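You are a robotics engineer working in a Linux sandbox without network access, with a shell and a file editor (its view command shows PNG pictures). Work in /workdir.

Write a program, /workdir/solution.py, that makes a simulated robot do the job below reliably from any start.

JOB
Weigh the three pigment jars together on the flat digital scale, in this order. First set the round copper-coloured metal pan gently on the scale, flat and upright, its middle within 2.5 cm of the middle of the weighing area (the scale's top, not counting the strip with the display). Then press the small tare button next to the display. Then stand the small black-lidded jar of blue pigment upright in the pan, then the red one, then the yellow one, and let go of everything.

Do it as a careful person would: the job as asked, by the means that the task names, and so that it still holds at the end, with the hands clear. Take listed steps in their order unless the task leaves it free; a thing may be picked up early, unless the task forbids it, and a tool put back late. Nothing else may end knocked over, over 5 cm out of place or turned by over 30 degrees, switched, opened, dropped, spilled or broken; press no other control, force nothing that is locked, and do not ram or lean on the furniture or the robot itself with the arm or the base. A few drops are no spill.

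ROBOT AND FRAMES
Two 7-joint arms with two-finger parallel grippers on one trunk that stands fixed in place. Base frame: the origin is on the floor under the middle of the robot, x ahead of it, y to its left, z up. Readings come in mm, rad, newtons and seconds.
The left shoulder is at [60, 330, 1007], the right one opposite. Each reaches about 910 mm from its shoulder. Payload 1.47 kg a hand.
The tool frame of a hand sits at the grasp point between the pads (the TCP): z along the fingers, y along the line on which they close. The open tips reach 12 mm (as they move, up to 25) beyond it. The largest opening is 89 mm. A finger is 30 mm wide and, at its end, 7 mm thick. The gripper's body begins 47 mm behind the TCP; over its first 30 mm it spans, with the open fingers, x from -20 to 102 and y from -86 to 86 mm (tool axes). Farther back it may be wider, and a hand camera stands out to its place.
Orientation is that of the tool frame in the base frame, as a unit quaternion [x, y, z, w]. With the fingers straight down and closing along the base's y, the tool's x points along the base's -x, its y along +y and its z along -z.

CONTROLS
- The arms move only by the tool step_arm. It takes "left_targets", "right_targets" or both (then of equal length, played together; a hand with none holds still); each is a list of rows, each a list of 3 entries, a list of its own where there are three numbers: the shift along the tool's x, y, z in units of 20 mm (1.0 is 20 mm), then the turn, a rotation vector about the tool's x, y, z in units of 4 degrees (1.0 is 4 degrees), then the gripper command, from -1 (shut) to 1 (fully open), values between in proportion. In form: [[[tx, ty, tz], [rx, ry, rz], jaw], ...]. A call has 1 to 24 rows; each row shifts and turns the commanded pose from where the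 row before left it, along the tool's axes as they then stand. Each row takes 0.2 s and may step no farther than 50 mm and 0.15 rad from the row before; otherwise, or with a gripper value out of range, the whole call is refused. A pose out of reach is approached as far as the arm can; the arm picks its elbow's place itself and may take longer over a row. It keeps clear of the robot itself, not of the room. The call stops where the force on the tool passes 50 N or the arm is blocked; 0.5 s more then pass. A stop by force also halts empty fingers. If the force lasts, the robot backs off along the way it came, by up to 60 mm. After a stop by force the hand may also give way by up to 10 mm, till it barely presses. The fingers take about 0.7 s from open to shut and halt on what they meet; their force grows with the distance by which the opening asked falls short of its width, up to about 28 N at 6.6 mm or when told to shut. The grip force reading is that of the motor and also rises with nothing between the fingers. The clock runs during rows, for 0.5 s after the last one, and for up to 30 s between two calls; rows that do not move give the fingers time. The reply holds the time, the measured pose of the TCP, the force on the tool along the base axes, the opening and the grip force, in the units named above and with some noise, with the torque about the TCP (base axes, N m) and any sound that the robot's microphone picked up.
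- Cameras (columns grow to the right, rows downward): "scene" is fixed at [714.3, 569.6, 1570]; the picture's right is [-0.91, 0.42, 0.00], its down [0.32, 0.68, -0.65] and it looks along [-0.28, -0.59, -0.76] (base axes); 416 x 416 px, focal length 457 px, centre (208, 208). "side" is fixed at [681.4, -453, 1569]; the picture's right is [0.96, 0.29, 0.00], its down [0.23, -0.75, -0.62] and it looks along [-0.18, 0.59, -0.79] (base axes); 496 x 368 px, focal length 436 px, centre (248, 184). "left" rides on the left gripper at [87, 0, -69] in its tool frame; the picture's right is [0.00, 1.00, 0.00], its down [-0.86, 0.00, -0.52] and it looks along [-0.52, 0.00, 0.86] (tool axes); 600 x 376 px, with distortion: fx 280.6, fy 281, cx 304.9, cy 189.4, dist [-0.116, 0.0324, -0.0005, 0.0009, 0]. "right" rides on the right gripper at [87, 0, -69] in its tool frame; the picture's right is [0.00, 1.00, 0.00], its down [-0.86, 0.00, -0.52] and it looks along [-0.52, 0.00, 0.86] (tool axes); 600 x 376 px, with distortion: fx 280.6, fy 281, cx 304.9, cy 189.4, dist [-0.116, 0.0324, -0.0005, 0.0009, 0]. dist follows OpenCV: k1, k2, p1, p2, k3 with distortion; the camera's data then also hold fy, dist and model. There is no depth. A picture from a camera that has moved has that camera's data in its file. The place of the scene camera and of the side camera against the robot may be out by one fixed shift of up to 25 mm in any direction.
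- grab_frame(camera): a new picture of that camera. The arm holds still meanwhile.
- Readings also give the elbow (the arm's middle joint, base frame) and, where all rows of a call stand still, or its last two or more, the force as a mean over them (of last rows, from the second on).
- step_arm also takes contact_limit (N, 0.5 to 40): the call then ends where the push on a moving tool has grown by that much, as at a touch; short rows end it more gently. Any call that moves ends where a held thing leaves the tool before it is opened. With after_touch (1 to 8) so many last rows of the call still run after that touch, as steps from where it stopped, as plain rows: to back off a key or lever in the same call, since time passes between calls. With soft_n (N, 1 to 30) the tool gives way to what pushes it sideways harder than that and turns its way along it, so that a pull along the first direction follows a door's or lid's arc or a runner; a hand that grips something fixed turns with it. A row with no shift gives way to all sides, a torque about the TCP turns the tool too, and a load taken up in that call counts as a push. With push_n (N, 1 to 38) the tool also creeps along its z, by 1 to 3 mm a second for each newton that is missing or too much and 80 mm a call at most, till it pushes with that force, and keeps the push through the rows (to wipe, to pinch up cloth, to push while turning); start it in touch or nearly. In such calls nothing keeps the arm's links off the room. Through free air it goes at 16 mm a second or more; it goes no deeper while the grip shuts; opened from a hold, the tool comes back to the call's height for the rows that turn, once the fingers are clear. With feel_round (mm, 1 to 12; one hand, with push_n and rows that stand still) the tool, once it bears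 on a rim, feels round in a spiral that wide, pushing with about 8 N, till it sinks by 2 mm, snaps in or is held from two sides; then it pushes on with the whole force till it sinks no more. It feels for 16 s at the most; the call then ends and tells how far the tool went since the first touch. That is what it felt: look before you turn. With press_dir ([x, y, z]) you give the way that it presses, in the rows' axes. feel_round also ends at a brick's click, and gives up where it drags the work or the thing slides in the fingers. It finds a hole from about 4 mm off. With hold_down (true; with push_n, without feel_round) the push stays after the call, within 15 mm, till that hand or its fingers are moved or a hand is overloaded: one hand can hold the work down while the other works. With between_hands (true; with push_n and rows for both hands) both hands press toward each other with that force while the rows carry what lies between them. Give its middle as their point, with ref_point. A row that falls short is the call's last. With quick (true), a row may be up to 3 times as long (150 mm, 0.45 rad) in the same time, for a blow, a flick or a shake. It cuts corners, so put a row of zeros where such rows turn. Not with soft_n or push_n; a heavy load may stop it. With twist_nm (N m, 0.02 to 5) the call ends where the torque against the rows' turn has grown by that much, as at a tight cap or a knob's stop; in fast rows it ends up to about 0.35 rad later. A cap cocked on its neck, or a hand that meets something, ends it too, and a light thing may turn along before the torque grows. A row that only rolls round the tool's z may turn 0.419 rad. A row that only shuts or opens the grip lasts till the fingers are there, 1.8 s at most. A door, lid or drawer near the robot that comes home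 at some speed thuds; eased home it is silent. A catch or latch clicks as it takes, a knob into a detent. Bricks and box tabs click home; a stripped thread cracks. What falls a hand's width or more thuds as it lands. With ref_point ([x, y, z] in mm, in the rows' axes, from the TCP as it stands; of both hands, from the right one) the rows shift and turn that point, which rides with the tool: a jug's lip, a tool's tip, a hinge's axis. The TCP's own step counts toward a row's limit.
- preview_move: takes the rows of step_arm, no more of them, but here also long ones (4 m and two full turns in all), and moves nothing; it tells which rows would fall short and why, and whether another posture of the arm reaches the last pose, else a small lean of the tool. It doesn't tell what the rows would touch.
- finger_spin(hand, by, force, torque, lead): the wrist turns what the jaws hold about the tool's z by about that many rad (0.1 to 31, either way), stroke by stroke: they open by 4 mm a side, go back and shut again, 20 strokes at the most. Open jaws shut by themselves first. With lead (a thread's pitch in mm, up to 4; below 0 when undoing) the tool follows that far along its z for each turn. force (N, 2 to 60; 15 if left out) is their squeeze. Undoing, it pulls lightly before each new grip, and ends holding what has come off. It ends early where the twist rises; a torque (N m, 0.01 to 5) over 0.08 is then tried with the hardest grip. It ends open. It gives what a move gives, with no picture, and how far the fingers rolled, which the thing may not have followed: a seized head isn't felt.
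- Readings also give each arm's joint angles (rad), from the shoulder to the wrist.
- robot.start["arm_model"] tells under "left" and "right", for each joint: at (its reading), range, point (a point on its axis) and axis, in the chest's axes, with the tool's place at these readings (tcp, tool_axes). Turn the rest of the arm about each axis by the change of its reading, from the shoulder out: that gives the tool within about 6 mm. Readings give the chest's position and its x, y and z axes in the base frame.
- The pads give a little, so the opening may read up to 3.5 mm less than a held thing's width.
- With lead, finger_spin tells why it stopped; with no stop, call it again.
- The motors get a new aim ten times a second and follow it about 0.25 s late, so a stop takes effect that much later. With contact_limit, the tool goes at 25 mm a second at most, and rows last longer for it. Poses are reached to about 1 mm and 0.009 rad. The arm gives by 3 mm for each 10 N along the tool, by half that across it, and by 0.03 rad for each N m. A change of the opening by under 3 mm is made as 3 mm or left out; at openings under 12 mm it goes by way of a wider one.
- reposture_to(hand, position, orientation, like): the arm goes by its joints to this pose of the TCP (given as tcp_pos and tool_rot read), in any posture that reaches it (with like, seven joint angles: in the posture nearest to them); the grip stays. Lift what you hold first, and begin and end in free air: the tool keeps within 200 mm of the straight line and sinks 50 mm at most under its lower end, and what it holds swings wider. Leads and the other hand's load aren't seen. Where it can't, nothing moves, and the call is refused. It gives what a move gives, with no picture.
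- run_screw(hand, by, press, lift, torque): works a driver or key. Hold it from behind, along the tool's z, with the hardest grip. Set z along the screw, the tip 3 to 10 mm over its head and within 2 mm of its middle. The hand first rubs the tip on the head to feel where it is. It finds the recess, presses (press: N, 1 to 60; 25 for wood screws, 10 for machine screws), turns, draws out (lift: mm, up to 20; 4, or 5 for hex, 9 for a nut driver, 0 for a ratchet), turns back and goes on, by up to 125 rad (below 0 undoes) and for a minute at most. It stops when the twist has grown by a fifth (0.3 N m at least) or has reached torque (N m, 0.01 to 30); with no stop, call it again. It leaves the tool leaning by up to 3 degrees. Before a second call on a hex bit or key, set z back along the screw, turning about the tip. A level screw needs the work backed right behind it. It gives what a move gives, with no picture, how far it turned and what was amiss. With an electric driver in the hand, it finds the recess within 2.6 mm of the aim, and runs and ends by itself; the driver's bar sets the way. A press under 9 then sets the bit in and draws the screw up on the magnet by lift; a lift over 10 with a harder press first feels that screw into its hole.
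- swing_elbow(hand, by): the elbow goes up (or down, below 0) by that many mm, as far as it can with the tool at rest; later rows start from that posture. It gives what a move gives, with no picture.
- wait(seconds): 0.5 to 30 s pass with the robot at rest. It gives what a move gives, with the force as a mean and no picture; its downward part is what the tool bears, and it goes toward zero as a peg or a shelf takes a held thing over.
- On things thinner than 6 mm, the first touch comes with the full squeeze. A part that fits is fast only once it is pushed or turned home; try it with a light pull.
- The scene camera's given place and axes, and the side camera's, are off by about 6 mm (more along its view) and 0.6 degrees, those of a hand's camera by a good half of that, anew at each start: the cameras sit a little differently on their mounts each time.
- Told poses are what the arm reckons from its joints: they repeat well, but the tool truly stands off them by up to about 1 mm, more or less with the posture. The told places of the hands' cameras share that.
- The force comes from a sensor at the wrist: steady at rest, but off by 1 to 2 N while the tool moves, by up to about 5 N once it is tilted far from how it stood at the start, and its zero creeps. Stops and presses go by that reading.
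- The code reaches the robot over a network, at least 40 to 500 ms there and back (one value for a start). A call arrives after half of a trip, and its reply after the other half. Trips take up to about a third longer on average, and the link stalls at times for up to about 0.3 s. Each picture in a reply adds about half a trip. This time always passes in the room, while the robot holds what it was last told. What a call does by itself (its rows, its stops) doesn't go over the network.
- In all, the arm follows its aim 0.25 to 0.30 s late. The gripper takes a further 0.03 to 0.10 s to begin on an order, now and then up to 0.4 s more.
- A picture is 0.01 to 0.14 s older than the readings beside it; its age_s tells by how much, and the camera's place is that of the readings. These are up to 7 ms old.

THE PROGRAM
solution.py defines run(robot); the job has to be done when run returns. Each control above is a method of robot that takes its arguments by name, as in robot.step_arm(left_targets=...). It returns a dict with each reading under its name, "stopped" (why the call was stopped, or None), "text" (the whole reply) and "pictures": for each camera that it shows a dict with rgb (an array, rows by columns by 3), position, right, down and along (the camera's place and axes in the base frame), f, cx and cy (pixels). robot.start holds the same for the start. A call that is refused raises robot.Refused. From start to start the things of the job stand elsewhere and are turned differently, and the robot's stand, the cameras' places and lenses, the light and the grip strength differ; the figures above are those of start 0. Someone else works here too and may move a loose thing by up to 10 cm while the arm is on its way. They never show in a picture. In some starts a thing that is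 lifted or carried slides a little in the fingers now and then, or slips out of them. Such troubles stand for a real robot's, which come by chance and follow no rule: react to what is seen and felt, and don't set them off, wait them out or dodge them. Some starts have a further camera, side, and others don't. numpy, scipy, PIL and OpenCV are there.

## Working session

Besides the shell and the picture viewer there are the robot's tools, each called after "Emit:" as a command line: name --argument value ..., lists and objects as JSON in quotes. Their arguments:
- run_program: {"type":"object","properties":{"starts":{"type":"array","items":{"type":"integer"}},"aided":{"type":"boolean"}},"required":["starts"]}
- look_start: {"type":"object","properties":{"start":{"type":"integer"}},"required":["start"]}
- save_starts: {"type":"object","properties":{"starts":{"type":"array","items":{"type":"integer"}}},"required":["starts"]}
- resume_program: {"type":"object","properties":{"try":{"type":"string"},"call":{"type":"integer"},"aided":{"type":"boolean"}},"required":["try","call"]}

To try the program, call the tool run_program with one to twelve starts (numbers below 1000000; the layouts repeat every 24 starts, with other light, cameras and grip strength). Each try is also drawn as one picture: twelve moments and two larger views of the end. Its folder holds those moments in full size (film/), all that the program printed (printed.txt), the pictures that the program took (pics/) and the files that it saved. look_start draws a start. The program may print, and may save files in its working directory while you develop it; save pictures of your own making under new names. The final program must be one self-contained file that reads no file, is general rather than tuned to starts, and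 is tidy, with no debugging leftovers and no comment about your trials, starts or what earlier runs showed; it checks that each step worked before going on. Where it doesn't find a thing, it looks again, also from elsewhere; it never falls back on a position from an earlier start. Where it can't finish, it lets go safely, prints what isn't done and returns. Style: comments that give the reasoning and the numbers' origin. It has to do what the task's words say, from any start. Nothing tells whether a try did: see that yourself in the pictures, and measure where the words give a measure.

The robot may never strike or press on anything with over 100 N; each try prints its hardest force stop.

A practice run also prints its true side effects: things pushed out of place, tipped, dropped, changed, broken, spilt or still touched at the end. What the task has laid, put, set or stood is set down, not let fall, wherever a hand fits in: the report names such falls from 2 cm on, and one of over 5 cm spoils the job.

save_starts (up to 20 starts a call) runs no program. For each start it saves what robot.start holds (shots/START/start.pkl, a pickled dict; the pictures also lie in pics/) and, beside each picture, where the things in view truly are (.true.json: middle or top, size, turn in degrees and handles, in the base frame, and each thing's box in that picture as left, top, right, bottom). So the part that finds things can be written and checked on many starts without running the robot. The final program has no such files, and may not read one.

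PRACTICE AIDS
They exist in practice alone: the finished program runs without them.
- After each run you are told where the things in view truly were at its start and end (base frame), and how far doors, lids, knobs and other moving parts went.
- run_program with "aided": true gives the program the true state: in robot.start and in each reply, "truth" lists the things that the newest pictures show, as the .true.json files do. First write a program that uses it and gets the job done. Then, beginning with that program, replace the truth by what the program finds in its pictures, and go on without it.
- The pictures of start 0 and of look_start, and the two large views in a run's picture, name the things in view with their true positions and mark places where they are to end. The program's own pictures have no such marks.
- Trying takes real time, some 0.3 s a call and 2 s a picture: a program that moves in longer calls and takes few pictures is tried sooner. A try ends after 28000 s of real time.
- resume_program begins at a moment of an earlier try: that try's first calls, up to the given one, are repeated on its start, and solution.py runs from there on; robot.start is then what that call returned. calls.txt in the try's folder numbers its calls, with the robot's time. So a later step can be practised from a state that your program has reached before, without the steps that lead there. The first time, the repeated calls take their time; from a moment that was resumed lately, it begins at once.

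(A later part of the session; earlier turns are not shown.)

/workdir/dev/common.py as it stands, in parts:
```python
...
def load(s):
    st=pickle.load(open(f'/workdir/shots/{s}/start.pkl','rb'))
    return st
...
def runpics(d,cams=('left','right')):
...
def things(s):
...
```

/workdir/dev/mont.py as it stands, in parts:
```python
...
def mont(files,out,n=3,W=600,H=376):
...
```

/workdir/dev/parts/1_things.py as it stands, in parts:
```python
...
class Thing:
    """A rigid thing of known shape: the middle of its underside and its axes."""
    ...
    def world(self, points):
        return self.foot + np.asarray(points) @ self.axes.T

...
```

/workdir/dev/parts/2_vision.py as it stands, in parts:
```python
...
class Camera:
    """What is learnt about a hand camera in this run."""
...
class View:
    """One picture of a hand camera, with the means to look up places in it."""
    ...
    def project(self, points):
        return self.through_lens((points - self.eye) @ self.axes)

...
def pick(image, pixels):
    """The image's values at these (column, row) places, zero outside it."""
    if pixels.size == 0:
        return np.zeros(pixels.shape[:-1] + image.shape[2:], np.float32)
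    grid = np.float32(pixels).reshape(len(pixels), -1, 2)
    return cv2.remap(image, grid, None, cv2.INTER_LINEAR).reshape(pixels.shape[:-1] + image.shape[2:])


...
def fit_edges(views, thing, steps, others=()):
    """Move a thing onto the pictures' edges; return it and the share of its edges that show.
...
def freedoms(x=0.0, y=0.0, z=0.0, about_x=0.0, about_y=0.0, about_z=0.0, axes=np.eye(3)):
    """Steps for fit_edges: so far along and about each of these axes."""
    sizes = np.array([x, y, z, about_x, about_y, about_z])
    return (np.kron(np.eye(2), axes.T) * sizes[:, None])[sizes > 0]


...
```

```bash
cd /workdir; cat dev/parts/2_vision.py
```

```text
# ---------------------------------------------------------------------------------------
# Pictures
# ---------------------------------------------------------------------------------------
CAMERA_PLACE = np.array([87.0, 0.0, -69.0])     # in the tool frame, from the robot's data
CAMERA_AXES = np.array([[0, 1, 0], [-0.855, 0, -0.518], [-0.518, 0, 0.855]]).T
# A finger's thickness by distance from its tip: 7 mm is given, the rest is from pictures.
FINGER_PROFILE = ((0, 7), (17, 7), (19, 13), (36, 14), (46, 24), (60, 34), (80, 42))
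FINGER_HALF_WIDTH = 15.0


def tip_reach(opening):
    """How far the tips stand beyond the TCP: they swing on an arc from 25 (shut) to 12 mm."""
    return np.interp(opening, [30, 56, 70, 89], [25, 22, 19, 12])


class Camera:
    """What is learnt about a hand camera in this run."""

    def __init__(self):
        self.mount = np.zeros(6)    # shift and rotation vector (rad) off its told place
        self.gain = np.ones(3)      # makes grey things grey and the table's green value 110


class View:
    """One picture of a hand camera, with the means to look up places in it."""

    def __init__(self, picture, camera, opening):
        self.camera = camera
        self.rgb = np.asarray(picture["rgb"], np.float32)
        self.told_place = np.asarray(picture["position"], float)
        self.told_axes = np.array([picture[k] for k in ("right", "down", "along")], float).T
        self.focal = np.array([picture["f"], picture.get("fy", picture["f"])])
        self.centre = np.array([picture["cx"], picture["cy"]])
        self.dist = np.asarray(picture.get("dist", np.zeros(5)), float)
        self.clear = self.beside_fingers(opening)
        self.layers = None

    @property
    def eye(self):
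        return self.told_place + self.told_axes @ self.camera.mount[:3]

    @property
    def axes(self):
        return self.told_axes @ cv2.Rodrigues(self.camera.mount[3:])[0]

    def through_lens(self, points):
        """Pixels of points given in the camera's axes; those behind it land far outside."""
        depth = np.maximum(points[..., 2], 1e-3)
        x, y = np.clip(points[..., 0] / depth, -4, 4), np.clip(points[..., 1] / depth, -4, 4)
        k1, k2, p1, p2, k3 = self.dist
        r2 = x * x + y * y
        radial = 1 + r2 * (k1 + r2 * (k2 + r2 * k3))
        bent = np.stack([x * radial + 2 * p1 * x * y + p2 * (r2 + 2 * x * x),
                         y * radial + 2 * p2 * x * y + p1 * (r2 + 2 * y * y)], -1)
        return bent * self.focal + self.centre

    def project(self, points):
        return self.through_lens((points - self.eye) @ self.axes)

    def rays(self, pixels):
        """Directions, in the camera's axes, in which these pixels look."""
        bent = (np.reshape(pixels, (-1, 1, 2)) - self.centre) / self.focal
        flat = cv2.undistortPointsIter(bent, np.eye(3), self.dist, None, None, (3, 30, 1e-6))
        return np.c_[flat[:, 0], np.ones(len(flat))]

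    def at_height(self, directions, z):
        """Where lines of sight (base axes) meet the level z."""
        eye = self.eye
        return eye + directions * (z - eye[2]) / np.minimum(directions[..., 2:], -1e-3)

    def beside_fingers(self, opening):
        """1 where the hand's own fingers leave the view free, allowing for the mount's error."""
        mask = np.ones(self.rgb.shape[:2], np.float32)
        slack, width = 3.0, FINGER_HALF_WIDTH + 4
        for side, piece in product((-1, 1), zip(FINGER_PROFILE, FINGER_PROFILE[1:])):
            corners = np.array([[x, side * (opening / 2 + y), tip_reach(opening) + slack - back]
                                for back, thick in piece
                                for x in (-width, width) for y in (-slack, thick + 2 * slack)])
            pixels = self.through_lens((corners - CAMERA_PLACE) @ CAMERA_AXES)
            cv2.fillConvexPoly(mask, cv2.convexHull(pixels.astype(np.int32)), 0)
        return mask

    def layer(self, name):
        """How much (0 to 1) each pixel looks like a material, or "tone" for finding edges.

        Log ratios of the channels hardly change with shade. In pictures of these things,
        (red/green, green/blue) lies near (0, 0) for lids, scale and bowl, between (0.2, 0.25)
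        and (0.4, 0.85) for the wood, to the red side of that for copper, beyond 0.7 in the
        first for red pigment, and over 1 or under -0.2 in the second for yellow and blue.
        """
        if self.layers is None:
            log = np.log(cv2.GaussianBlur(self.rgb, (0, 0), 0.8) * np.float32(self.camera.gain) + 8)
            u, v = log[..., 0] - log[..., 1], log[..., 1] - log[..., 2]
            redness = u - 0.35 * v
            blue = ramp(0.5 * u - v, 0.15, 0.3) * (1 - ramp(u, 0.25, 0.4))
            copper = ramp(redness, 0.2, 0.3) * (1 - blue)
            yellow = ramp(v - 1.5 * u, 0.35, 0.6) * ramp(u, -0.05, 0.05)
            warm = ramp(u + v, 0.25, 0.45)
            grey = (1 - warm) * (1 - blue) * (1 - copper)
            self.layers = {"blue": blue, "yellow": yellow, "red": ramp(redness, 0.45, 0.7),
                           "copper": copper, "grey": grey,
                           "white": grey * ramp(log[..., 1], np.log(90), np.log(130)),
                           "wood": warm * (1 - copper) * (1 - yellow),
                           "tone": np.dstack([log.mean(2), u, 0.7 * v])}
        return self.layers[name]

    def sample(self, name, points):
        """A material's share at these points, and whether (1 or 0) each is in view."""
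        pixels = self.project(points)
        seen = pick(self.clear, pixels) > 0.99
        return pick(self.layer(name), pixels) * seen, seen.astype(np.float32)


def pick(image, pixels):
    """The image's values at these (column, row) places, zero outside it."""
    if pixels.size == 0:
        return np.zeros(pixels.shape[:-1] + image.shape[2:], np.float32)
    grid = np.float32(pixels).reshape(len(pixels), -1, 2)
    return cv2.remap(image, grid, None, cv2.INTER_LINEAR).reshape(pixels.shape[:-1] + image.shape[2:])


def matched_marks(views):
    """For each pair of views, the rays to the paint spots and grain that both of them show."""
    sift = cv2.SIFT_create(1000, contrastThreshold=0.015, enable_precise_upscale=True)
    marks = []
    for view in views:
        grey = view.rgb @ np.float32([0.1, 0.4, 0.5])      # paint stands out from wood in blue
        grey = np.uint8(np.clip(grey * 100 / max(np.median(grey), 1), 0, 255))
        points, looks = sift.detectAndCompute(grey, np.uint8(view.clear))
        if len(points) > 1:
            marks.append((view, view.rays([p.pt for p in points]), looks))
    pairs = []
    for (one, rays, looks), (other, other_rays, other_looks) in combinations(marks, 2):
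        matches = np.array([(best.queryIdx, best.trainIdx)
                            for best, second in cv2.BFMatcher().knnMatch(looks, other_looks, 2)
                            if best.distance < 0.8 * second.distance])     # Lowe's ratio test
        if len(matches):
            pairs.append((one, rays[matches[:, 0]], other, other_rays[matches[:, 1]]))
    return pairs


def calibrate(views):
    """Find the cameras' mounts and colour casts; return the table's height.

    A mark on the table must land on the same spot from every view. As the hands turn and
    tilt between the views, that settles both the mounts and the height.
    """
    pairs = matched_marks(views)
    if not pairs:
        raise Trouble("the pictures show no table")
    cameras = list(dict.fromkeys(view.camera for view in views))
    usual = np.array([3, 3, 5, 0.005, 0.005, 0.005])       # the mounts' stated errors

    def landings(z):
        return np.hstack([[one.at_height(rays @ one.axes.T, z),
                           other.at_height(other_rays @ other.axes.T, z)]
                          for one, rays, other, other_rays in pairs])

    def misses(z):
        return np.subtract(*landings(z))[:, :2]

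    def residuals(guess, kept):
        for camera, mount in zip(cameras, guess[1:].reshape(-1, 6)):
            camera.mount = mount * usual
        return np.r_[misses(guess[0])[kept].ravel(), 2 * guess[1:]]

    lowest = min(view.eye[2] for view in views)
    height = max(np.arange(lowest - 700, lowest - 100, 4),
                 key=lambda z: np.sum(level_length(misses(z)) < 12))
    guess = np.r_[height, np.zeros(6 * len(cameras))]
    for gate in (20, 5, 2.5):       # from what the told mounts allow to two or three pixels
        kept = level_length(misses(guess[0])) < gate
        if kept.sum() < 60:
            raise Trouble("too few marks on the table agree between the pictures")
        guess = least_squares(residuals, guess, loss="soft_l1", args=(kept,)).x
        residuals(guess, kept)
    marks = landings(guess[0])[0][kept]
    for camera in cameras:
        balance_colours(camera, [view for view in views if view.camera is camera], marks)
    return guess[0]


def balance_colours(camera, views, marks):
    """Among the marks most is wood; what is far less warm is scale, bowl and lids: grey."""
    low, high = np.percentile(marks, [2, 98], axis=0)
    points = np.random.default_rng(0).uniform(low, high, (20000, 3))
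    colours = np.vstack([pick(view.rgb, pixels)[pick(view.clear, pixels) > 0.99]
                         for view in views for pixels in [view.project(points)]]) + 4
    warmth = np.log(colours[:, 0] / colours[:, 2])
    greys = colours[warmth < max(np.median(warmth) - 0.55, np.percentile(warmth, 3))]
    camera.gain = np.median(greys[:, 1:2] / greys, axis=0) * 114 / np.median(colours[:, 1])


# ---------------------------------------------------------------------------------------
# Finding things: roughly by their colours on a map, then exactly by their edges
# ---------------------------------------------------------------------------------------
CELL = 3.0      # of the maps, which cover all that the arms can reach ahead of the robot
MAP = np.stack(np.meshgrid(np.arange(120, 1000, CELL), np.arange(-850, 850, CELL), [0.0],
                           indexing="ij"), -1)[:, :, 0]


def material_map(views, material, z):
    """A material's mean share at level z. What lies at that level is sharp, the rest smeared."""
    share, seen = np.sum([view.sample(material, MAP + z * UP) for view in views], axis=0)
    return share / (seen + 0.1)


def patch_contrast(shares, distance, band):
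    """Mean share inside an outline less that in a band around it, for each place on the map.

    distance gives the signed distance of points from the outline."""
    steps = np.arange(-55, 56) * CELL       # room for the scale, the largest thing
    apart = distance(np.stack(np.meshgrid(steps, steps, [0.0], indexing="ij"), -1)[:, :, 0])
    inside, around = apart < -1, (apart > 2) & (apart < 2 + band)
    return cv2.filter2D(shares, -1, inside / inside.sum() - around / around.sum())


def peaks(scores, least, count):
    """The best local maxima over the map, as places at height 0."""
    found = np.argwhere((scores >= least) & (scores == maximum_filter(scores, 11)))
    return [MAP[i, j] for i, j in sorted(found, key=lambda at: -scores[tuple(at)])[:count]]


def discs(shares, radius, least, count=1):
    return peaks(patch_contrast(shares, lambda p: level_length(p) - radius, 12), least, count)


PROFILE = np.arange(-30, 30.1, 0.5)     # pixels across an edge that are searched


def edge_profiles(view, thing, steps, others):
    """Across each visible edge: the picture's edge strength, and the pixels moved per step."""
    points, directions = thing.edges(view.eye)
    pixels = view.project(thing.world(points))
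    along = view.project(thing.world(points + 0.5 * directions)) - pixels
    across = along[:, ::-1] * [1, -1] / (np.linalg.norm(along, axis=1, keepdims=True) + 1e-9)
    shifts = np.stack([np.sum((view.project(thing.moved(0.05 * step).world(points)) - pixels)
                              * across, axis=1) / 0.05 for step in steps], axis=1)
    line = pixels[:, None] + PROFILE[:, None] * across[:, None]
    before, after = line - across[:, None], line + across[:, None]
    usable = pick(view.clear, before) * pick(view.clear, after) > 0.99
    step = np.linalg.norm(pick(view.layer("tone"), after) - pick(view.layer("tone"), before), axis=2)
    strength = usable * step / (step + 0.2)     # levels off, so no single glare decides
    shown = usable[:, len(PROFILE) // 2] & unhidden(thing.world(points), view.eye, others)
    return strength[shown], shifts[shown]


def climb(score, count, rounds=7, tries=300):
    """Cross-entropy search for the best `count` numbers, each expected within about +-1."""
    random = np.random.default_rng(0)
    best, spread = np.zeros(count), np.eye(count)
    for done in range(rounds):
        trials = random.multivariate_normal(best, spread, tries)
        trials[0] = best
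        elite = trials[np.argsort(-score(trials, 0.55 ** done))[:tries // 8]]
        best, spread = elite.mean(axis=0), 0.8 * np.cov(elite.T) + 0.2 * spread
    return best


def fit_edges(views, thing, steps, others=()):
    """Move a thing onto the pictures' edges; return it and the share of its edges that show.

    Each row of steps (as for Thing.moved) is a way in which the thing may well be off."""
    support = 0.0
    for window in (None, 4.0, 2.5, 2.0):        # a wide search, then ever nearer edges (pixels)
        strength, shifts = (np.vstack(part) for part in
                            zip(*[edge_profiles(view, thing, steps, others) for view in views]))
        if len(strength) < 20:
            return thing, 0.0
        if window is None:
            amounts = strongest_overlay(strength, shifts)
        else:
            amounts, support = nearest_overlay(strength, shifts, window)
        thing = thing.moved(amounts @ steps)
    return thing, support


def strongest_overlay(strength, shifts):
    """The amounts of each step that gather most edge strength, searched from blurred to sharp."""
    def score(trials, width):
        blurred = gaussian_filter1d(strength, 1 + 0.6 * width * np.linalg.norm(shifts, axis=1).mean())
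        at = np.rint((trials @ shifts.T - PROFILE[0]) / (PROFILE[1] - PROFILE[0])).astype(int)
        return blurred[np.arange(len(shifts)), np.clip(at, 0, len(PROFILE) - 1)].mean(axis=1)

    return climb(score, shifts.shape[1])


def nearest_overlay(strength, shifts, window):
    """Robust least squares onto the strongest edge within the window, and the share that agrees."""
    near = strength * (np.abs(PROFILE) <= window)
    top = near.max(axis=1)
    crest = np.maximum(near - 0.9 * top[:, None], 0) + 1e-9
    offsets = crest @ PROFILE / crest.sum(axis=1)
    real = ramp(top, 0.25, 0.45)        # wood grain and noise stay under about 0.35
    amounts = np.zeros(shifts.shape[1])
    for tolerance in (window, window / 2, 1.0):
        weighted = shifts.T * real / (1 + ((offsets - shifts @ amounts) / tolerance) ** 2)
        amounts = np.linalg.solve(weighted @ shifts + 2 * np.eye(len(amounts)), weighted @ offsets)
    return amounts, np.mean(real * (np.abs(offsets - shifts @ amounts) < 1.75))


def freedoms(x=0.0, y=0.0, z=0.0, about_x=0.0, about_y=0.0, about_z=0.0, axes=np.eye(3)):
    """Steps for fit_edges: so far along and about each of these axes."""
    sizes = np.array([x, y, z, about_x, about_y, about_z])
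    return (np.kron(np.eye(2), axes.T) * sizes[:, None])[sizes > 0]


def find_scale(views, table):
    grey = material_map(views, "grey", table + SCALE_H)
    yaws = np.arange(-90, 90, 10)
    scores = [patch_contrast(grey, lambda p, yaw=yaw: (np.abs(p @ turned(yaw))[..., :2]
                                                      - SCALE_HALF).max(axis=-1), 15)
              for yaw in yaws]
    best = np.argmax([score.max() for score in scores])
    # The outline is the same both ways round; the display's and button's edges decide.
    fits = [fit_edges(views, Thing("scale", place + table * UP, turned(yaws[best] + half)),
                      freedoms(5, 5, about_z=4))
            for place in peaks(scores[best], 0.4, 1) for half in (0, 180)]
    scale, support = max(fits, key=lambda fit: fit[1], default=(None, 0.0))
    return scale if support > 0.5 else None


def find_bowl(views, table, scale):
    radius, height = ROUND["bowl"]
    white = material_map(views, "white", table + height)
    white[scale.distance(MAP + table * UP) <= 0] = 0        # its steel can glare white
    return [Thing("bowl", place + table * UP) for place in discs(white, radius - 2, 0.35)]


def find_tin(views, table, wood):
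    """The blue tin, and a brush in each direction in which the wood behind is hidden."""
    # Its inside is too dark to look blue, so it also counts that no wood shows through it.
    blue = cv2.blur(material_map(views, "blue", table + 10), (25, 25))
    solid = 1 - np.max([material_map(views, "wood", table + h) for h in (5, 60, 120)], axis=0)
    shape = patch_contrast(solid ** 2, lambda p: level_length(p) - TIN_R, 12)
    for place in peaks(shape * ramp(blue, 0.1, 0.3), 0.2, 1):
        tin, _ = fit_edges(views, Thing("tin", place + table * UP), freedoms(8, 8))
        found = [tin]
        for yaw in np.arange(0.0, 360.0, 10.0):
            brush = Thing("brush", tin.world((TIN_R - 6) * heading(yaw) + TIN_H * UP),
                          turned(yaw, BRUSH_LEAN))
            points = brush.world(np.linspace(20, 90, 15)[:, None] * UP)
            shown = expected = 0.0
            for view in views:
                behind = (view.at_height(points - view.eye, table) - MAP[0, 0]) / CELL
                backed = pick(wood, behind[:, 1::-1]) > 0.5
                share, seen = view.sample("wood", points)
                shown, expected = shown + share @ backed, expected + seen @ backed
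            if shown <= 0.6 * expected:     # holds too where no view can tell
                found.append(brush)
        return found
    return []


def find_pan(views, table, scale):
    """Its rim is a copper disc, whether it stands on the table, the scale or aslant on both."""
    fits = [fit_edges(views, Thing("pan", place + z * UP), freedoms(5, 5, 6, 4, 4))
            for z in (table, table + SCALE_H)
            for place in discs(material_map(views, "copper", z + PAN_H), PAN_R, 0.15)]
    pan, support = max(fits, key=lambda fit: fit[1], default=(None, 0.0))
    return pan if support > 0.6 else None


def lid_share(views, jar, others):
    """How much of the lid's top looks grey."""
    points = jar.world(np.vstack([r * heading(np.arange(0, 360, 30)) for r in (10, 20)]) + JAR_H * UP)
    return mean_share(views, "grey", lambda eye: points, others)


def pigment_share(views, jar, colour, others):
    """How much of the jar's side shows this pigment; its label covers up to about half."""
    def side(eye):
        out = JAR_R * heading(facing_angles(jar.local(eye), JAR_R, np.linspace(-0.8, 0.8, 9)))
        return jar.world((out[:, None] + np.linspace(6, PIGMENT_TOP - 3, 6)[:, None] * UP).reshape(-1, 3))

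    return mean_share(views, colour, side, others)


def mean_share(views, material, points_for, others):
    total = count = 0.0
    for view in views:
        points = points_for(view.eye)
        free = unhidden(points, view.eye, others)
        share, seen = view.sample(material, points)
        total, count = total + share @ free, count + seen @ free
    return total / (count + 1)


def find_standing_jars(views, levels, others):
    """All upright jars, whatever their colour, on any of these levels."""
    fits = [fit_edges(views, Thing(JARS[0], place + z * UP), freedoms(4, 4, 1), others)
            for z in levels for place in discs(material_map(views, "grey", z + JAR_H), LID_R, 0.25, 12)]
    jars = []
    for jar, support in sorted(fits, key=lambda fit: -fit[1]):
        if (support > 0.65 and lid_share(views, jar, others) > 0.6
                and all(level_length(jar.foot - other.foot) > JAR_R for other in jars)):
            jars.append(jar)
    return jars
```

```bash
cd /workdir; cat dev/parts/3_arm.py
```

```text
# ---------------------------------------------------------------------------------------
# The arms. A pose is [x, y, z, yaw, tilt, roll]: with all angles zero the fingers point
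# down and the camera is on the side away from the robot; tilt swings the fingertips toward
# the camera's side (which lifts the camera and adds reach), roll swings them to the left.
# ---------------------------------------------------------------------------------------
WIDE_OPEN = 89.0
ROW_SHIFT, ROW_TURN, MOST_ROWS = 20.0, 4.0, 24      # step_arm's units and its limit
# (mm, degrees) for each row of 0.2 s; the limits are 50 mm and 8.6 degrees.
BRISK, STEADY, SLOW, CREEP = (36.0, 7.0), (22.0, 5.0), (5.0, 2.0), (1.5, 1.0)
FINGERS_DOWN = np.diag([1.0, -1.0, -1.0])


def tool_axes(poses):
    angles = np.asarray(poses)[..., 3:] * [1, -1, 1]
    turns = Rotation.from_euler("ZYX", angles.reshape(-1, 3), degrees=True).as_matrix()
    return (turns @ FINGERS_DOWN).reshape(angles.shape[:-1] + (3, 3))


def raised(poses, by):
    return np.asarray(poses) + np.multiply.outer(by, [0, 0, 1.0, 0, 0, 0])


def into_tool(thing, pose):
    """The thing as the tool at this pose has it, in the tool's frame."""
    axes = tool_axes(pose)
    return Thing(thing.kind, (thing.foot - pose[:3]) @ axes, axes.T @ thing.axes)


def out_of_tool(held, pose):
    axes = tool_axes(pose)
    return Thing(held.kind, pose[:3] + axes @ held.foot, axes @ held.axes)


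def standing_pose(held, spot, yaw):
    """The pose, at this yaw, with which the held thing stands upright on the spot."""
    x, y, z = held.axes[:, 2]
    pose = np.r_[spot, yaw, np.degrees([np.arcsin(x), np.arctan2(-y, -z)])]
    pose[:3] -= tool_axes(pose) @ held.foot
    return pose


def leg_lengths(corners, pace):
    """How many rows each leg between these poses takes."""
    legs = np.diff(corners, axis=0)
    return np.maximum(np.linalg.norm(legs[:, :3], axis=1) / pace[0],
                      np.linalg.norm(legs[:, 3:], axis=1) / pace[1])


def spaced(corners, count):
    """So many poses, evenly along the way through the corners."""
    done = np.r_[0, np.cumsum(leg_lengths(corners, BRISK) + 1e-6)]
    return np.stack([np.interp(np.linspace(0, done[-1], count + 1)[1:], done, column)
                     for column in np.transpose(corners)], axis=1)


def hand_balls(opening):
    """Balls [x, y, z, radius] in the tool's frame that make up the hand, from its given sizes."""
    balls = [(*CAMERA_PLACE, 23), (62, 0, -100, 18),            # camera and its bracket
             (-45, 0, -105, 30), (0, 0, -130, 48), (0, 0, -165, 52), (0, 0, -205, 50),
             (0, 0, -247, 55)]
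    for side in (-1, 1):
        balls += [(0, side * (opening / 2 + 22), -64, 20), (0, side * 22, -70, 22),
                  (0, side * 28, -98, 38)]
        for back in (3.5, 13, 24, 34, 46, 58):
            r = np.interp(back, *np.transpose(FINGER_PROFILE)) / 2
            balls += [(x * max(FINGER_HALF_WIDTH - r, 0), side * (opening / 2 + r),
                       tip_reach(opening) - back, r) for x in (-1, 0, 1)]
    return np.unique(balls, axis=0)


def load_balls(held):
    """Points (balls of no size) round a held thing's foot, waist and top, in the tool's frame."""
    radius, height = ROUND[held.kind]
    ring = radius * heading(np.linspace(0, 360, 8 + int(radius / 4), endpoint=False))
    points = held.world(np.vstack([ring[::3] / 2, ring, ring + UP * height / 2, ring + UP * height]))
    return np.c_[points, np.zeros(len(points))]


def clearance(poses, balls, distance):
    """Least room between the balls, carried by the tool, and the surroundings, for each pose."""
    centres = poses[..., None, :3] + balls[:, :3] @ np.swapaxes(tool_axes(poses), -1, -2)
    return (distance(centres) - balls[:, 3]).min(axis=-1)


def crowding(room, least, ample):
    """A cost: 0 with ample room, 1 with the least that will do, and forbidding below that."""
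    return ramp(-room, -ample, -least) ** 2 + FORBIDDEN * (room < least)


FORBIDDEN = 1000.0


class Link:
    """The robot and its latest readings."""

    def __init__(self, robot):
        self.robot = robot
        self.readings = robot.start

    def call(self, control, **arguments):
        try:
            reply = getattr(self.robot, control)(**arguments)
        except self.robot.Refused as refusal:
            raise Trouble(f"the robot refused {control}: {refusal}") from refusal
        self.readings = {**self.readings, **reply}
        return reply


class Arm:
    """One arm with its hand and camera: readings, plain moves and a model of its joints."""

    def __init__(self, link, side):
        self.link, self.side = link, side
        self.outward = 1.0 if side == "left" else -1.0
        self.camera = Camera()
        self.jaw = 1.0
        self.held = None        # the thing in the fingers, in the tool's frame
        self.model = {k: np.array(v, float) for k, v in link.readings["arm_model"][side].items()}
        shoulder, elbow, wrist = self.model["point"][[0, 3, 4]]
        self.full_span = np.linalg.norm(elbow - shoulder) + np.linalg.norm(wrist - elbow)
        self.shoulder = self.chain(self.read("joint angles")[None])[2][0, 0]

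    def read(self, name):
        return np.array(self.link.readings[f"{self.side}_{name}"], float)

    @property
    def opening(self):
        return float(self.read("finger_gap"))

    @property
    def pose(self):
        """The yaw is counted as the last joint is wound, so that turning never crosses its stop."""
        place = self.read("tcp_pos")
        turn = Rotation.from_quat(self.read("tool_rot")) * Rotation.from_matrix(FINGERS_DOWN)
        yaw, pitch, roll = turn.as_euler("ZYX", degrees=True)
        sense = -np.sign(self.model["axis"][6] @ self.model["tool_axes"][2])
        wound = self.facing(place) + sense * np.degrees(self.read("joint angles")[6])
        return np.r_[place, wound + wrap(yaw - wound), -pitch, roll]

    def facing(self, place):
        """The yaw at which the last joint is near its middle when the hand is at this place."""
        return bearing(place[..., :3] - self.shoulder)

    def unwound(self, pose):
        """The same pose with its yaw within half a turn of that."""
        facing = self.facing(pose)
        return np.r_[pose[:3], facing + wrap(pose[3] - facing), pose[4:]]

    def view(self, reply):
        return View(reply["pictures"][self.side], self.camera, self.opening)

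    def look(self):
        return self.view(self.link.call("grab_frame", camera=self.side))

    def rows(self, poses):
        poses = np.vstack([self.pose, *poses])
        axes = tool_axes(poses)
        shifts = np.einsum("nji,nj->ni", axes[:-1], np.diff(poses[:, :3], axis=0))
        turns = Rotation.from_matrix(np.swapaxes(axes[:-1], 1, 2) @ axes[1:]).as_rotvec(degrees=True)
        return [[list(shift / ROW_SHIFT), list(turn / ROW_TURN), self.jaw]
                for shift, turn in zip(shifts, turns)]

    def step(self, rows, **options):
        return self.link.call("step_arm", **{f"{self.side}_targets": rows}, **options)["stopped"]

    def drive(self, corners, pace, **options):
        """Go through these poses in straight legs; return why the robot stopped, if it did."""
        corners = np.vstack([self.pose, *corners])
        poses = [pose for a, b, rows in zip(corners, corners[1:], leg_lengths(corners, pace))
                 for pose in np.linspace(a, b, int(np.ceil(rows)) + 1)[1:]]
        for first in range(0, len(poses), MOST_ROWS - 1):
            piece = poses[first:first + MOST_ROWS - 1]
            stopped = self.step(self.rows(piece + piece[-1:]), **options)   # one row to settle
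            if stopped:
                return stopped
        return None

    def go(self, corners, pace, **options):
        """Like drive, where nothing should be met and the last pose has to be reached."""
        stopped = self.drive(corners, pace, **options)
        short = np.linalg.norm(self.pose[:3] - corners[-1][:3])
        if stopped or short > 8:        # the robot is good to 1 or 2 mm where it can reach
            raise Trouble(f"the {self.side} hand ended {short:.0f} mm off its aim ({stopped})")

    def set_opening(self, opening):
        self.jaw = 2 * opening / WIDE_OPEN - 1
        self.step([[[0, 0, 0], [0, 0, 0], self.jaw]] * 2)

    def steady_force(self):
        """The upward force on the hand at rest, where the sensor is at its best."""
        self.link.call("wait", seconds=0.5)
        return self.read("contact_force")[2]

    def chain(self, joints):
        """For each row of joint angles: the TCP, the tool's axes, the joints' points and axes."""
        turn = np.tile(np.transpose(self.link.readings["chest axes"]), (len(joints), 1, 1))
        shift = np.array(self.link.readings["chest position"])
        points, axes = [], []
        for point, axis, angles in zip(self.model["point"], self.model["axis"],
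                                       (joints - self.model["at"]).T):
            points.append(turn @ point + shift)
            axes.append(turn @ axis)
            turn = turn @ Rotation.from_rotvec(angles[:, None] * axis).as_matrix()
            shift = points[-1] - turn @ point
        return (turn @ self.model["tcp"] + shift, turn @ self.model["tool_axes"].T,
                np.stack(points, axis=1), np.stack(axes, axis=1))

    def rehearse(self, ways):
        """Follow many ways (way, step, pose) on the model; return the strain and the arm's balls.

        The robot spends its spare joint on moving the joints least, and so does this."""
        joints = np.tile(self.read("joint angles"), (len(ways), 1))
        tcp, tool, points, axes = self.chain(joints)
        strains, balls = [], []
        for poses in np.swapaxes(ways, 0, 1):
            wanted = tool_axes(poses)
            for _ in range(3):      # Newton steps, in metres and radians
                error = np.c_[(poses[:, :3] - tcp) / 1000,
                              np.cross(tool, wanted, axis=1).sum(axis=2) / 2]
                slopes = np.concatenate([np.cross(axes, tcp[:, None] - points) / 1000, axes], axis=2)
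                damped = np.swapaxes(slopes, 1, 2) @ slopes + 1e-4 * np.eye(6)
                change = slopes @ np.linalg.solve(damped, error[..., None])
                joints = joints + np.clip(change[..., 0], -0.4, 0.4)
                tcp, tool, points, axes = self.chain(joints)
            missed = np.linalg.norm(poses[:, :3] - tcp, axis=1) > 2
            strains.append(self.strain(joints, points) + FORBIDDEN * missed)
            balls.append(arm_balls(points, axes))
        return np.stack(strains, axis=1), np.stack(balls, axis=1)

    def strain(self, joints, points):
        """A cost for being near full stretch, tightly folded, a joint's stop or a straight wrist."""
        span = np.linalg.norm(points[:, 4] - points[:, 0], axis=1)
        low, high = self.model["range"].T
        return (crowding(self.full_span - span, 9, 50) + crowding(span, 200, 300)
                + crowding(np.minimum(joints - low, high - joints).min(axis=1), 0.12, 0.7)
                + crowding(joints[:, 5], 0.2, 0.6))     # at 0 the elbow would swing round


ARM_RADIUS = 55.0       # the links are about 100 mm thick


def arm_balls(points, axes):
    """Centres of balls along the upper arm and forearm; elbow and wrist bulge along their axes."""
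    shoulder, elbow, wrist = points[:, 0], points[:, 3], points[:, 4]
    return np.stack([shoulder + (elbow - shoulder) * share for share in (0.6, 0.8)]
                    + [elbow + (wrist - elbow) * share for share in np.linspace(0, 1, 9)]
                    + [place + side * axes[:, joint] for side in (-55, 55) for place, joint in
                       ((elbow, 3), (wrist, 5), (0.8 * wrist + 0.2 * elbow, 5))], axis=1)
```

```bash
cd /workdir; cat solution.py; cat dev/common.py; cat dev/t2.py; cat dev/explib.py; cat dev/mont.py; nproc; free -g
```

```text
import numpy as np, pickle, time
from scipy.spatial.transform import Rotation as Rot
def ori(yaw,tilt):
    y,t=np.radians([yaw,tilt])
    return Rot.from_euler('z',y).as_matrix()@Rot.from_euler('y',-t).as_matrix()@np.diag([1.,-1,-1])
class Arm:
    def __init__(s,robot,hand,W):
        s.r=robot;s.h=hand;s.W=W;s.jaw=1.
        s.yaw=-180. if hand=='left' else 180.; s.tilt=0.
    def g(s,k): return np.array(s.W['last'][s.h+'_'+k])
    @property
    def p(s): return s.g('tcp_pos')
    @property
    def R(s): return Rot.from_quat(s.g('tool_rot')).as_matrix()
    def send(s,rows,tag='',**k):
        r=s.r.step_arm(**{s.h+'_targets':rows},**k); s.W['last']=r
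        print(tag,s.h,'t',r['t'],'p',s.p,'F',s.g('contact_force'),'T',s.g('torque'),'gap',s.g('finger_gap'),s.g('grasp_force'),'elb',s.g('elbow'),'q',s.g('joint angles'),'stop',r['stopped'],list(r['pictures']))
        if r['stopped'] or 'sound' in r['text']: print(r['text'])
        return r
    def go(s,p,yaw=None,tilt=None,step=40,**k):
        yaw=s.yaw if yaw is None else yaw; tilt=s.tilt if tilt is None else tilt
        p=np.array(p,float);p0=s.p
        n=int(max(1,np.ceil(np.linalg.norm(p-p0)/step),np.ceil(np.hypot(yaw-s.yaw,tilt-s.tilt)/7.6)))
        P=[(p0+(p-p0)*i/n,ori(s.yaw+(yaw-s.yaw)*i/n,s.tilt+(tilt-s.tilt)*i/n)) for i in range(1,n+1)]
        s.yaw,s.tilt=yaw,tilt
        for i in range(0,n,24):
            a,A=s.p,s.R;rows=[]
            for b,B in P[i:i+24]:
                rows.append([(A.T@(b-a)/20).tolist(),(np.degrees(Rot.from_matrix(A.T@B).as_rotvec())/4).tolist(),s.jaw]);a,A=b,B
            r=s.send(rows,f'go {p.round(1)} {yaw:.0f} {tilt:.0f}',**k)
            if r['stopped']:break
        return r
    def grip(s,mm,n=1):
        s.jaw=float(np.clip(mm/89*2-1,-1,1))
        return s.send([[[0,0,0],[0,0,0],s.jaw]]*n,'grip')
    def look(s,cam=None):
        r=s.r.grab_frame(camera=cam or s.h)
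        s.W['n']=s.W.get('n',0)+1
        print('look',s.W['n'],cam or s.h,r.get('t'),list(r['pictures']))
        return r
def both(robot,W,arms,goals):
    rows={}
    n=int(max(max(np.ceil(np.linalg.norm(np.array(g[:3])-a.p)/40),np.ceil(np.hypot(g[3]-a.yaw,g[4]-a.tilt)/7.6),1) for a,g in zip(arms,goals)))
    for s,g in zip(arms,goals):
        p=np.array(g[:3],float);p0=s.p;a,A=s.p,s.R;rr=[]
        for i in range(1,n+1):
            b,B=p0+(p-p0)*i/n,ori(s.yaw+(g[3]-s.yaw)*i/n,s.tilt+(g[4]-s.tilt)*i/n)
            rr.append([(A.T@(b-a)/20).tolist(),(np.degrees(Rot.from_matrix(A.T@B).as_rotvec())/4).tolist(),s.jaw]);a,A=b,B
        s.yaw,s.tilt=g[3:];rows[s.h+'_targets']=rr+[[[0,0,0],[0,0,0],s.jaw]]*2
    W['last']=robot.step_arm(**rows)
    if max(np.linalg.norm(a.p-g[:3]) for a,g in zip(arms,goals))>3: print('short',goals)
def run(robot):
    W={'last':robot.start}; L=Arm(robot,'left',W); R=Arm(robot,'right',W)
    for a,sg in((L,1),(R,-1)):
        az=np.degrees(np.arctan2(a.p[1]-330*sg,a.p[0]-60)+sg*a.g('joint angles')[6])
        y=np.degrees(np.arctan2(a.R[1,0],a.R[0,0])); a.yaw=az+(y-az+180)%360-180
    both(robot,W,[L,R],[[*L.p[:2],1140,L.yaw,0],[*R.p[:2],1140,R.yaw,0]])
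    for x,y,z,yaw,tilt in [(480,260,1140,80,0),(430,240,1150,0,30),(680,170,1120,0,30)]:
        both(robot,W,[L,R],[[x,y,z,yaw*np.sign(L.yaw),tilt],[x,-y,z,yaw*np.sign(R.yaw),tilt]])
        robot.grab_frame(camera='left');robot.grab_frame(camera='right')
import pickle, json, glob, numpy as np
def load(s):
    st=pickle.load(open(f'/workdir/shots/{s}/start.pkl','rb'))
    return st
def truth(s):
    out={}
    for f in glob.glob(f'/workdir/shots/{s}/pics/*.true.json'):
        for t in json.load(open(f))['things']:
            k=(t['name'],tuple(t.get('centre',t.get('top'))))
            out[k]=t
    return list(out.values())
import cv2, os
def runpics(d,cams=('left','right')):
    out=[]
    for f in sorted(glob.glob(f'{d}/pics/*.png')):
        n,c=os.path.basename(f)[:-4].split('_')[:2]
        if c not in cams: continue
        p=json.load(open(f[:-4]+'.json'))
        p={k:(np.array(v) if isinstance(v,list) else v) for k,v in p.items()}
        p['rgb']=cv2.imread(f)[...,::-1].copy(); p['name']=os.path.basename(f)[:-4]; p['cam']=c
        out.append(p)
    return out
def things(s):
    T=truth(s%24)+(truth(s%24+24) if s%24<16 else [])
    g=lambda n,k='centre':[np.array(t[k]) for t in T if t['name']==n and k in t]
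    jars=None
    for ss in (s%24,s%24+24):
      for f in glob.glob(f'/workdir/shots/{ss}/pics/*.true.json'):
        j=[np.array(t['centre']) for t in json.load(open(f))['things'] if t['name']=='pigment jar']
        if len(j)==3: jars=j
    return dict(pan=g('warmer pan')[0],area=g('kitchen scale pan','top')[0],tin=g('brush tin')[0],bowl=g('mixing bowl')[0],blue=jars[0],red=jars[1],yellow=jars[2])
from t1 import *
for d in sorted(glob.glob(sys.argv[1])):
    s=int(d.split('start')[1]);C={'left':Camera(),'right':Camera()};T=things(s)
    V=[View(p,C[p['cam']],89) for p in runpics(d)[:10]];z=calibrate(V);t=time.time()
    sc=find_scale(V,z);wood=material_map(V,'wood',z);tin=find_tin(V,z,wood);bowl=find_bowl(V,z,sc);pan=find_pan(V,z,sc);J=[]
    O=[pan,tin[0]]
    for j in find_standing_jars(V,[z],O):
        k=min(JARS,key=lambda k:level_length(T[k]-j.foot))
        J.append(f"{k[0]}{level_length(j.foot-T[k]):.1f} "+'/'.join(f'{100*pigment_share(V,j,c,O):.0f}' for c in JARS))
    print(s,round(z,1),'sc',(sc.world(WEIGHING_MIDDLE)-T['area'])[:2].round(1),bearing(sc.axes[:,0]).round(1),'tin',level_length(tin[0].foot-T['tin']).round(),*[int(round(bearing(b.axes[:,2]))) for b in tin[1:]],'pan',(pan.middle-T['pan']).round(1),round(pan.lean,1),*J,round(time.time()-t,1))
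import numpy as np, pickle, time
from scipy.spatial.transform import Rotation as Rot
def ori(yaw,tilt):
    y,t=np.radians([yaw,tilt])
    return Rot.from_euler('z',y).as_matrix()@Rot.from_euler('y',-t).as_matrix()@np.diag([1.,-1,-1])
class Arm:
    def __init__(s,robot,hand,W):
        s.r=robot;s.h=hand;s.W=W;s.jaw=1.
        s.yaw=-180. if hand=='left' else 180.; s.tilt=0.
    def g(s,k): return np.array(s.W['last'][s.h+'_'+k])
    @property
    def p(s): return s.g('tcp_pos')
    @property
    def R(s): return Rot.from_quat(s.g('tool_rot')).as_matrix()
    def send(s,rows,tag='',**k):
        r=s.r.step_arm(**{s.h+'_targets':rows},**k); s.W['last']=r
        print(tag,s.h,'t',r['t'],'p',s.p,'F',s.g('contact_force'),'T',s.g('torque'),'gap',s.g('finger_gap'),s.g('grasp_force'),'elb',s.g('elbow'),'q',s.g('joint angles'),'stop',r['stopped'],list(r['pictures']))
        if r['stopped'] or 'sound' in r['text']: print(r['text'])
        return r
    def go(s,p,yaw=None,tilt=None,step=40,**k):
        yaw=s.yaw if yaw is None else yaw; tilt=s.tilt if tilt is None else tilt
        p=np.array(p,float);p0=s.p
        n=int(max(1,np.ceil(np.linalg.norm(p-p0)/step),np.ceil(np.hypot(yaw-s.yaw,tilt-s.tilt)/7.6)))
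        P=[(p0+(p-p0)*i/n,ori(s.yaw+(yaw-s.yaw)*i/n,s.tilt+(tilt-s.tilt)*i/n)) for i in range(1,n+1)]
        s.yaw,s.tilt=yaw,tilt
        for i in range(0,n,24):
            a,A=s.p,s.R;rows=[]
            for b,B in P[i:i+24]:
                rows.append([(A.T@(b-a)/20).tolist(),(np.degrees(Rot.from_matrix(A.T@B).as_rotvec())/4).tolist(),s.jaw]);a,A=b,B
            r=s.send(rows,f'go {p.round(1)} {yaw:.0f} {tilt:.0f}',**k)
            if r['stopped']:break
        return r
    def grip(s,mm,n=1):
        s.jaw=float(np.clip(mm/89*2-1,-1,1))
        return s.send([[[0,0,0],[0,0,0],s.jaw]]*n,'grip')
    def look(s,cam=None):
        r=s.r.grab_frame(camera=cam or s.h)
        s.W['n']=s.W.get('n',0)+1
        print('look',s.W['n'],cam or s.h,r.get('t'),list(r['pictures']))
        return r
import sys,cv2,numpy as np,os
def mont(files,out,n=3,W=600,H=376):
    ims=[]
    for f in files:
        im=cv2.imread(f) if isinstance(f,str) else f
        k=min(W/im.shape[1],H/im.shape[0]); im=cv2.resize(im,None,fx=k,fy=k,interpolation=cv2.INTER_AREA if k<1 else cv2.INTER_CUBIC)[:H,:W]
        c=np.zeros((H,W,3),np.uint8); c[:im.shape[0],:im.shape[1]]=im
        if isinstance(f,str): cv2.putText(c,os.path.basename(f)[:-4],(4,14),0,0.5,(0,255,0),1)
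        ims.append(c)
    while len(ims)%n: ims.append(np.zeros((H,W,3),np.uint8))
    cv2.imwrite(out,np.vstack([np.hstack(ims[i:i+n]) for i in range(0,len(ims),n)]))
if __name__=='__main__':
    n=int(sys.argv[2]);W=int(sys.argv[3]); mont(sys.argv[4:],sys.argv[1],n,W,int(W*376/600))
2
               total        used        free      shared  buff/cache   available
Mem:               3           0           3           0           0           3
Swap:              0           0           0
```

View /workdir/start0/pics/000_scene.png

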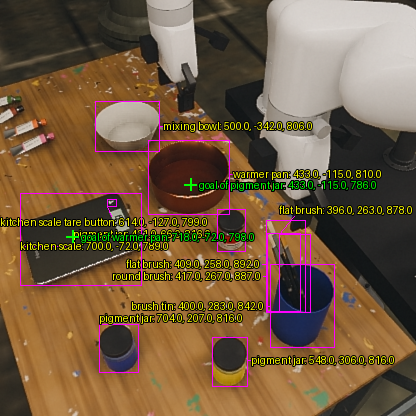

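```bash
cd /workdir; python3 - <<'E'
import sys; sys.path.insert(0,'dev')
from common import *
import numpy as np
np.set_printoptions(suppress=True,precision=0,linewidth=200)
for s in range(24):
    t=things(s)
    print(s, ' '.join(f"{k}:{np.round(np.array(v)[:2]).astype(int).tolist()}" for k,v in t.items()))
d=load(0)
print(d.keys())
for k,v in d['arm_model']['right'].items(): print(k,np.round(np.array(v,float),3).tolist())
E
```

```text
0 pan:[433, -115] area:[718, -72] tin:[400, 283] bowl:[500, -342] blue:[704, 207] red:[421, 66] yellow:[548, 306]
1 pan:[338, -215] area:[668, -182] tin:[350, 173] bowl:[450, -452] blue:[504, 4] red:[688, 25] yellow:[525, 218]
2 pan:[342, -154] area:[667, -150] tin:[349, 205] bowl:[449, -420] blue:[638, 116] red:[637, 257] yellow:[493, 152]
3 pan:[344, -45] area:[668, -6] tin:[350, 349] bowl:[450, -276] blue:[436, 143] red:[719, 217] yellow:[589, 155]
4 pan:[364, -225] area:[668, -224] tin:[350, 131] bowl:[450, -494] blue:[456, -16] red:[660, -61] yellow:[700, 187]
5 pan:[377, -144] area:[712, -150] tin:[394, 205] bowl:[494, -420] blue:[690, 125] red:[811, 73] yellow:[687, 267]
6 pan:[295, -53] area:[668, -188] tin:[350, 167] bowl:[450, -458] blue:[365, -223] red:[599, 205] yellow:[441, 29]
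7 pan:[408, 1] area:[668, 34] tin:[350, 389] bowl:[450, -236] blue:[638, 171] red:[552, 310] yellow:[350, 197]
8 pan:[339, -174] area:[668, -108] tin:[350, 247] bowl:[450, -378] blue:[636, 154] red:[654, 305] yellow:[564, 255]
9 pan:[291, -107] area:[668, -41] tin:[350, 314] bowl:[450, -311] blue:[508, 117] red:[748, 202] yellow:[641, 112]
10 pan:[350, -225] area:[685, -250] tin:[367, 105] bowl:[467, -520] blue:[459, -28] red:[738, 131] yellow:[605, -54]
11 pan:[324, -99] area:[668, -205] tin:[350, 150] bowl:[450, -475] blue:[544, -10] red:[532, 227] yellow:[691, 142]
12 pan:[438, -142] area:[740, -150] tin:[422, 205] bowl:[522, -420] blue:[340, 72] red:[576, 233] yellow:[679, 46]
13 pan:[295, 33] area:[668, -14] tin:[350, 341] bowl:[450, -284] blue:[479, 189] red:[668, 179] yellow:[568, 135]
14 pan:[337, -175] area:[711, -150] tin:[393, 205] bowl:[493, -420] blue:[316, 88] red:[695, 19] yellow:[578, 236]
15 pan:[308, -205] area:[668, -180] tin:[350, 175] bowl:[450, -450] blue:[597, 91] red:[622, 6] yellow:[565, 194]
16 pan:[370, -57] area:[699, -50] tin:[381, 305] bowl:[481, -320] blue:[504, 183] red:[563, 92] yellow:[656, 322]
17 pan:[325, -119] area:[668, -158] tin:[350, 197] bowl:[450, -428] blue:[599, 211] red:[531, 72] yellow:[746, 127]
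18 pan:[307, -34] area:[668, -1] tin:[350, 354] bowl:[450, -271] blue:[365, 207] red:[630, 185] yellow:[681, 422]
19 pan:[340, -29] area:[706, -100] tin:[388, 255] bowl:[488, -370] blue:[581, 278] red:[558, 129] yellow:[756, 154]
20 pan:[391, -163] area:[668, -102] tin:[350, 253] bowl:[450, -372] blue:[375, 42] red:[507, 107] yellow:[636, 226]
21 pan:[409, -18] area:[703, -150] tin:[385, 205] bowl:[485, -420] blue:[663, 121] red:[815, 82] yellow:[746, 196]
22 pan:[471, -336] area:[718, -290] tin:[400, 65] bowl:[500, -560] blue:[383, -93] red:[643, -146] yellow:[527, 113]
23 pan:[372, -269] area:[668, -238] tin:[350, 117] bowl:[450, -508] blue:[410, -71] red:[782, -3] yellow:[687, 99]
dict_keys(['stopped', 'text', 't', 'left_tcp_pos', 'left_tool_rot', 'left_contact_force', 'left_torque', 'left_finger_gap', 'left_grasp_force', 'left_joint angles', 'left_elbow', 'right_tcp_pos', 'right_tool_rot', 'right_contact_force', 'right_torque', 'right_finger_gap', 'right_grasp_force', 'right_joint angles', 'right_elbow', 'chest position', 'chest axes', 'pictures', 'arm_model'])
at [1.472, -0.296, -0.895, 2.051, -0.239, 1.288, -2.476]
range [[-3.054, 3.054], [-2.025, 2.059], [-3.054, 3.054], [-0.052, 3.159], [-3.054, 3.054], [-1.658, 3.107], [-3.054, 3.054]]
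point [[60.0, -330.0, 0.0], [60.0, -330.0, 0.0], [51.6, -415.1, 280.2], [95.4, -387.9, 289.8], [381.6, -185.8, 266.4], [381.6, -185.8, 266.4], [441.3, -138.8, 169.4]]
axis [[0.0, 0.0, 1.0], [-0.995, 0.099, 0.0], [-0.029, -0.291, 0.956], [-0.549, 0.804, 0.228], [0.754, 0.594, -0.28], [-0.619, 0.786, 0.0], [-0.0, 0.0, -1.0]]
slides [0.0, 0.0, 0.0, 0.0, 0.0, 0.0, 0.0]
tcp [441.3, -138.8, 19.6]
tool_axes [[-1.0, -0.001, 0.0], [-0.001, 1.0, 0.0], [-0.0, 0.0, -1.0]]
```

```bash
cd /workdir/dev; cat t1.py | head -30; cat > t3.py <<'E'
from t1 import *
from mont import mont
T=things(0); sc=Thing('scale',T['area']-WEIGHING_MIDDLE)
C={'left':Camera(),'right':Camera()}
ims=[]
for p in runpics('../runs/003_start0'):
    v=View(p,C[p['cam']],89)
    px=v.project(sc.world(DISPLAY))
    if not(20<px[0]<580 and 20<px[1]<356): continue
    s,sup=fit_edges([v],sc,freedoms(4,4,about_z=1))
    g=np.stack(np.meshgrid(np.arange(20,-20,-.25),np.arange(40,-70,-.25),[0.],indexing='ij'),-1)[:,:,0]
    im=np.uint8(pick(v.rgb,v.project(s.world(DISPLAY+g))))[...,::-1].copy()
    cv2.putText(im,p['name']+' %.2f'%sup,(2,12),0,.45,(0,255,0)); ims.append(im)
mont(ims,'a.png',3,440,160)
E
python3 t3.py
```

```text
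import sys,time; sys.path.insert(0,'/workdir/dev')
from common import *
from mont import mont
for f in ('1_things','2_vision'): exec(open(f'/workdir/dev/parts/{f}.py').read())
def classes(v):
    L=v.layer;c=lambda n,k:L(n)[...,None]*np.array(k)
    return np.uint8(np.clip(c('wood',(0,120,0))+c('grey',(130,130,130))+c('white',(120,120,120))+c('blue',(255,0,0))+c('yellow',(0,255,255))+c('copper',(200,0,200))+c('red',(-200,0,55)),0,255)*(.4+.6*v.clear[...,None]))
if __name__=='__main__':
  ims=[]
  for d in sorted(glob.glob('runs/005_*')):
    s=int(d.split('start')[1]);C={'left':Camera(),'right':Camera()};T=things(s)
    V=[View(p,C[p['cam']],89) for p in runpics(d)];z=calibrate(V);t=time.time()
    sc=find_scale(V,z);wood=material_map(V,'wood',z);tin=find_tin(V,z,wood);bowl=find_bowl(V,z,sc)
    pl=discs(material_map(V,'copper',z+60),90,.2)[0];pan,su=fit_edges(V,Thing('pan',pl+z*UP),freedoms(5,5,5,3,3))
    g=material_map(V,'grey',z+72);pc=patch_contrast(g,lambda p:level_length(p)-LID_R,12);J=[]
    for pl in peaks(pc,.1,5):
        j,sj=fit_edges(V,Thing('red',pl+z*UP),freedoms(4,4));k=min(JARS,key=lambda k:level_length(T[k]-j.foot))
        J.append(f"{k[0]}{(j.foot-T[k])[:2].round(1)} {pc[tuple(((pl-MAP[0,0])[:2]/3).round().astype(int))]:.2f} {sj:.2f}")
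    print(s,round(z,1),'sc',(sc.world(WEIGHING_MIDDLE)-T['area'])[:2].round(1),bearing(sc.axes[:,0]).round(1),'tin',(tin[0].foot-T['tin'])[:2].round(),[int(round(bearing(b.axes[:,2]))) for b in tin[1:]],'bowl',[(b.foot-T['bowl'])[:2].round().tolist() for b in bowl],'pan',(pan.middle-T['pan']).round(1),round(pan.lean,1),round(su,2),round(time.time()-t,1));print('     ',*J,sep=' | ')
    if s in(22,8,9): ims+=[classes(V[4]),classes(V[5]),classes(V[7])]
  mont(ims,'dev/a.png',3,500,313)
```

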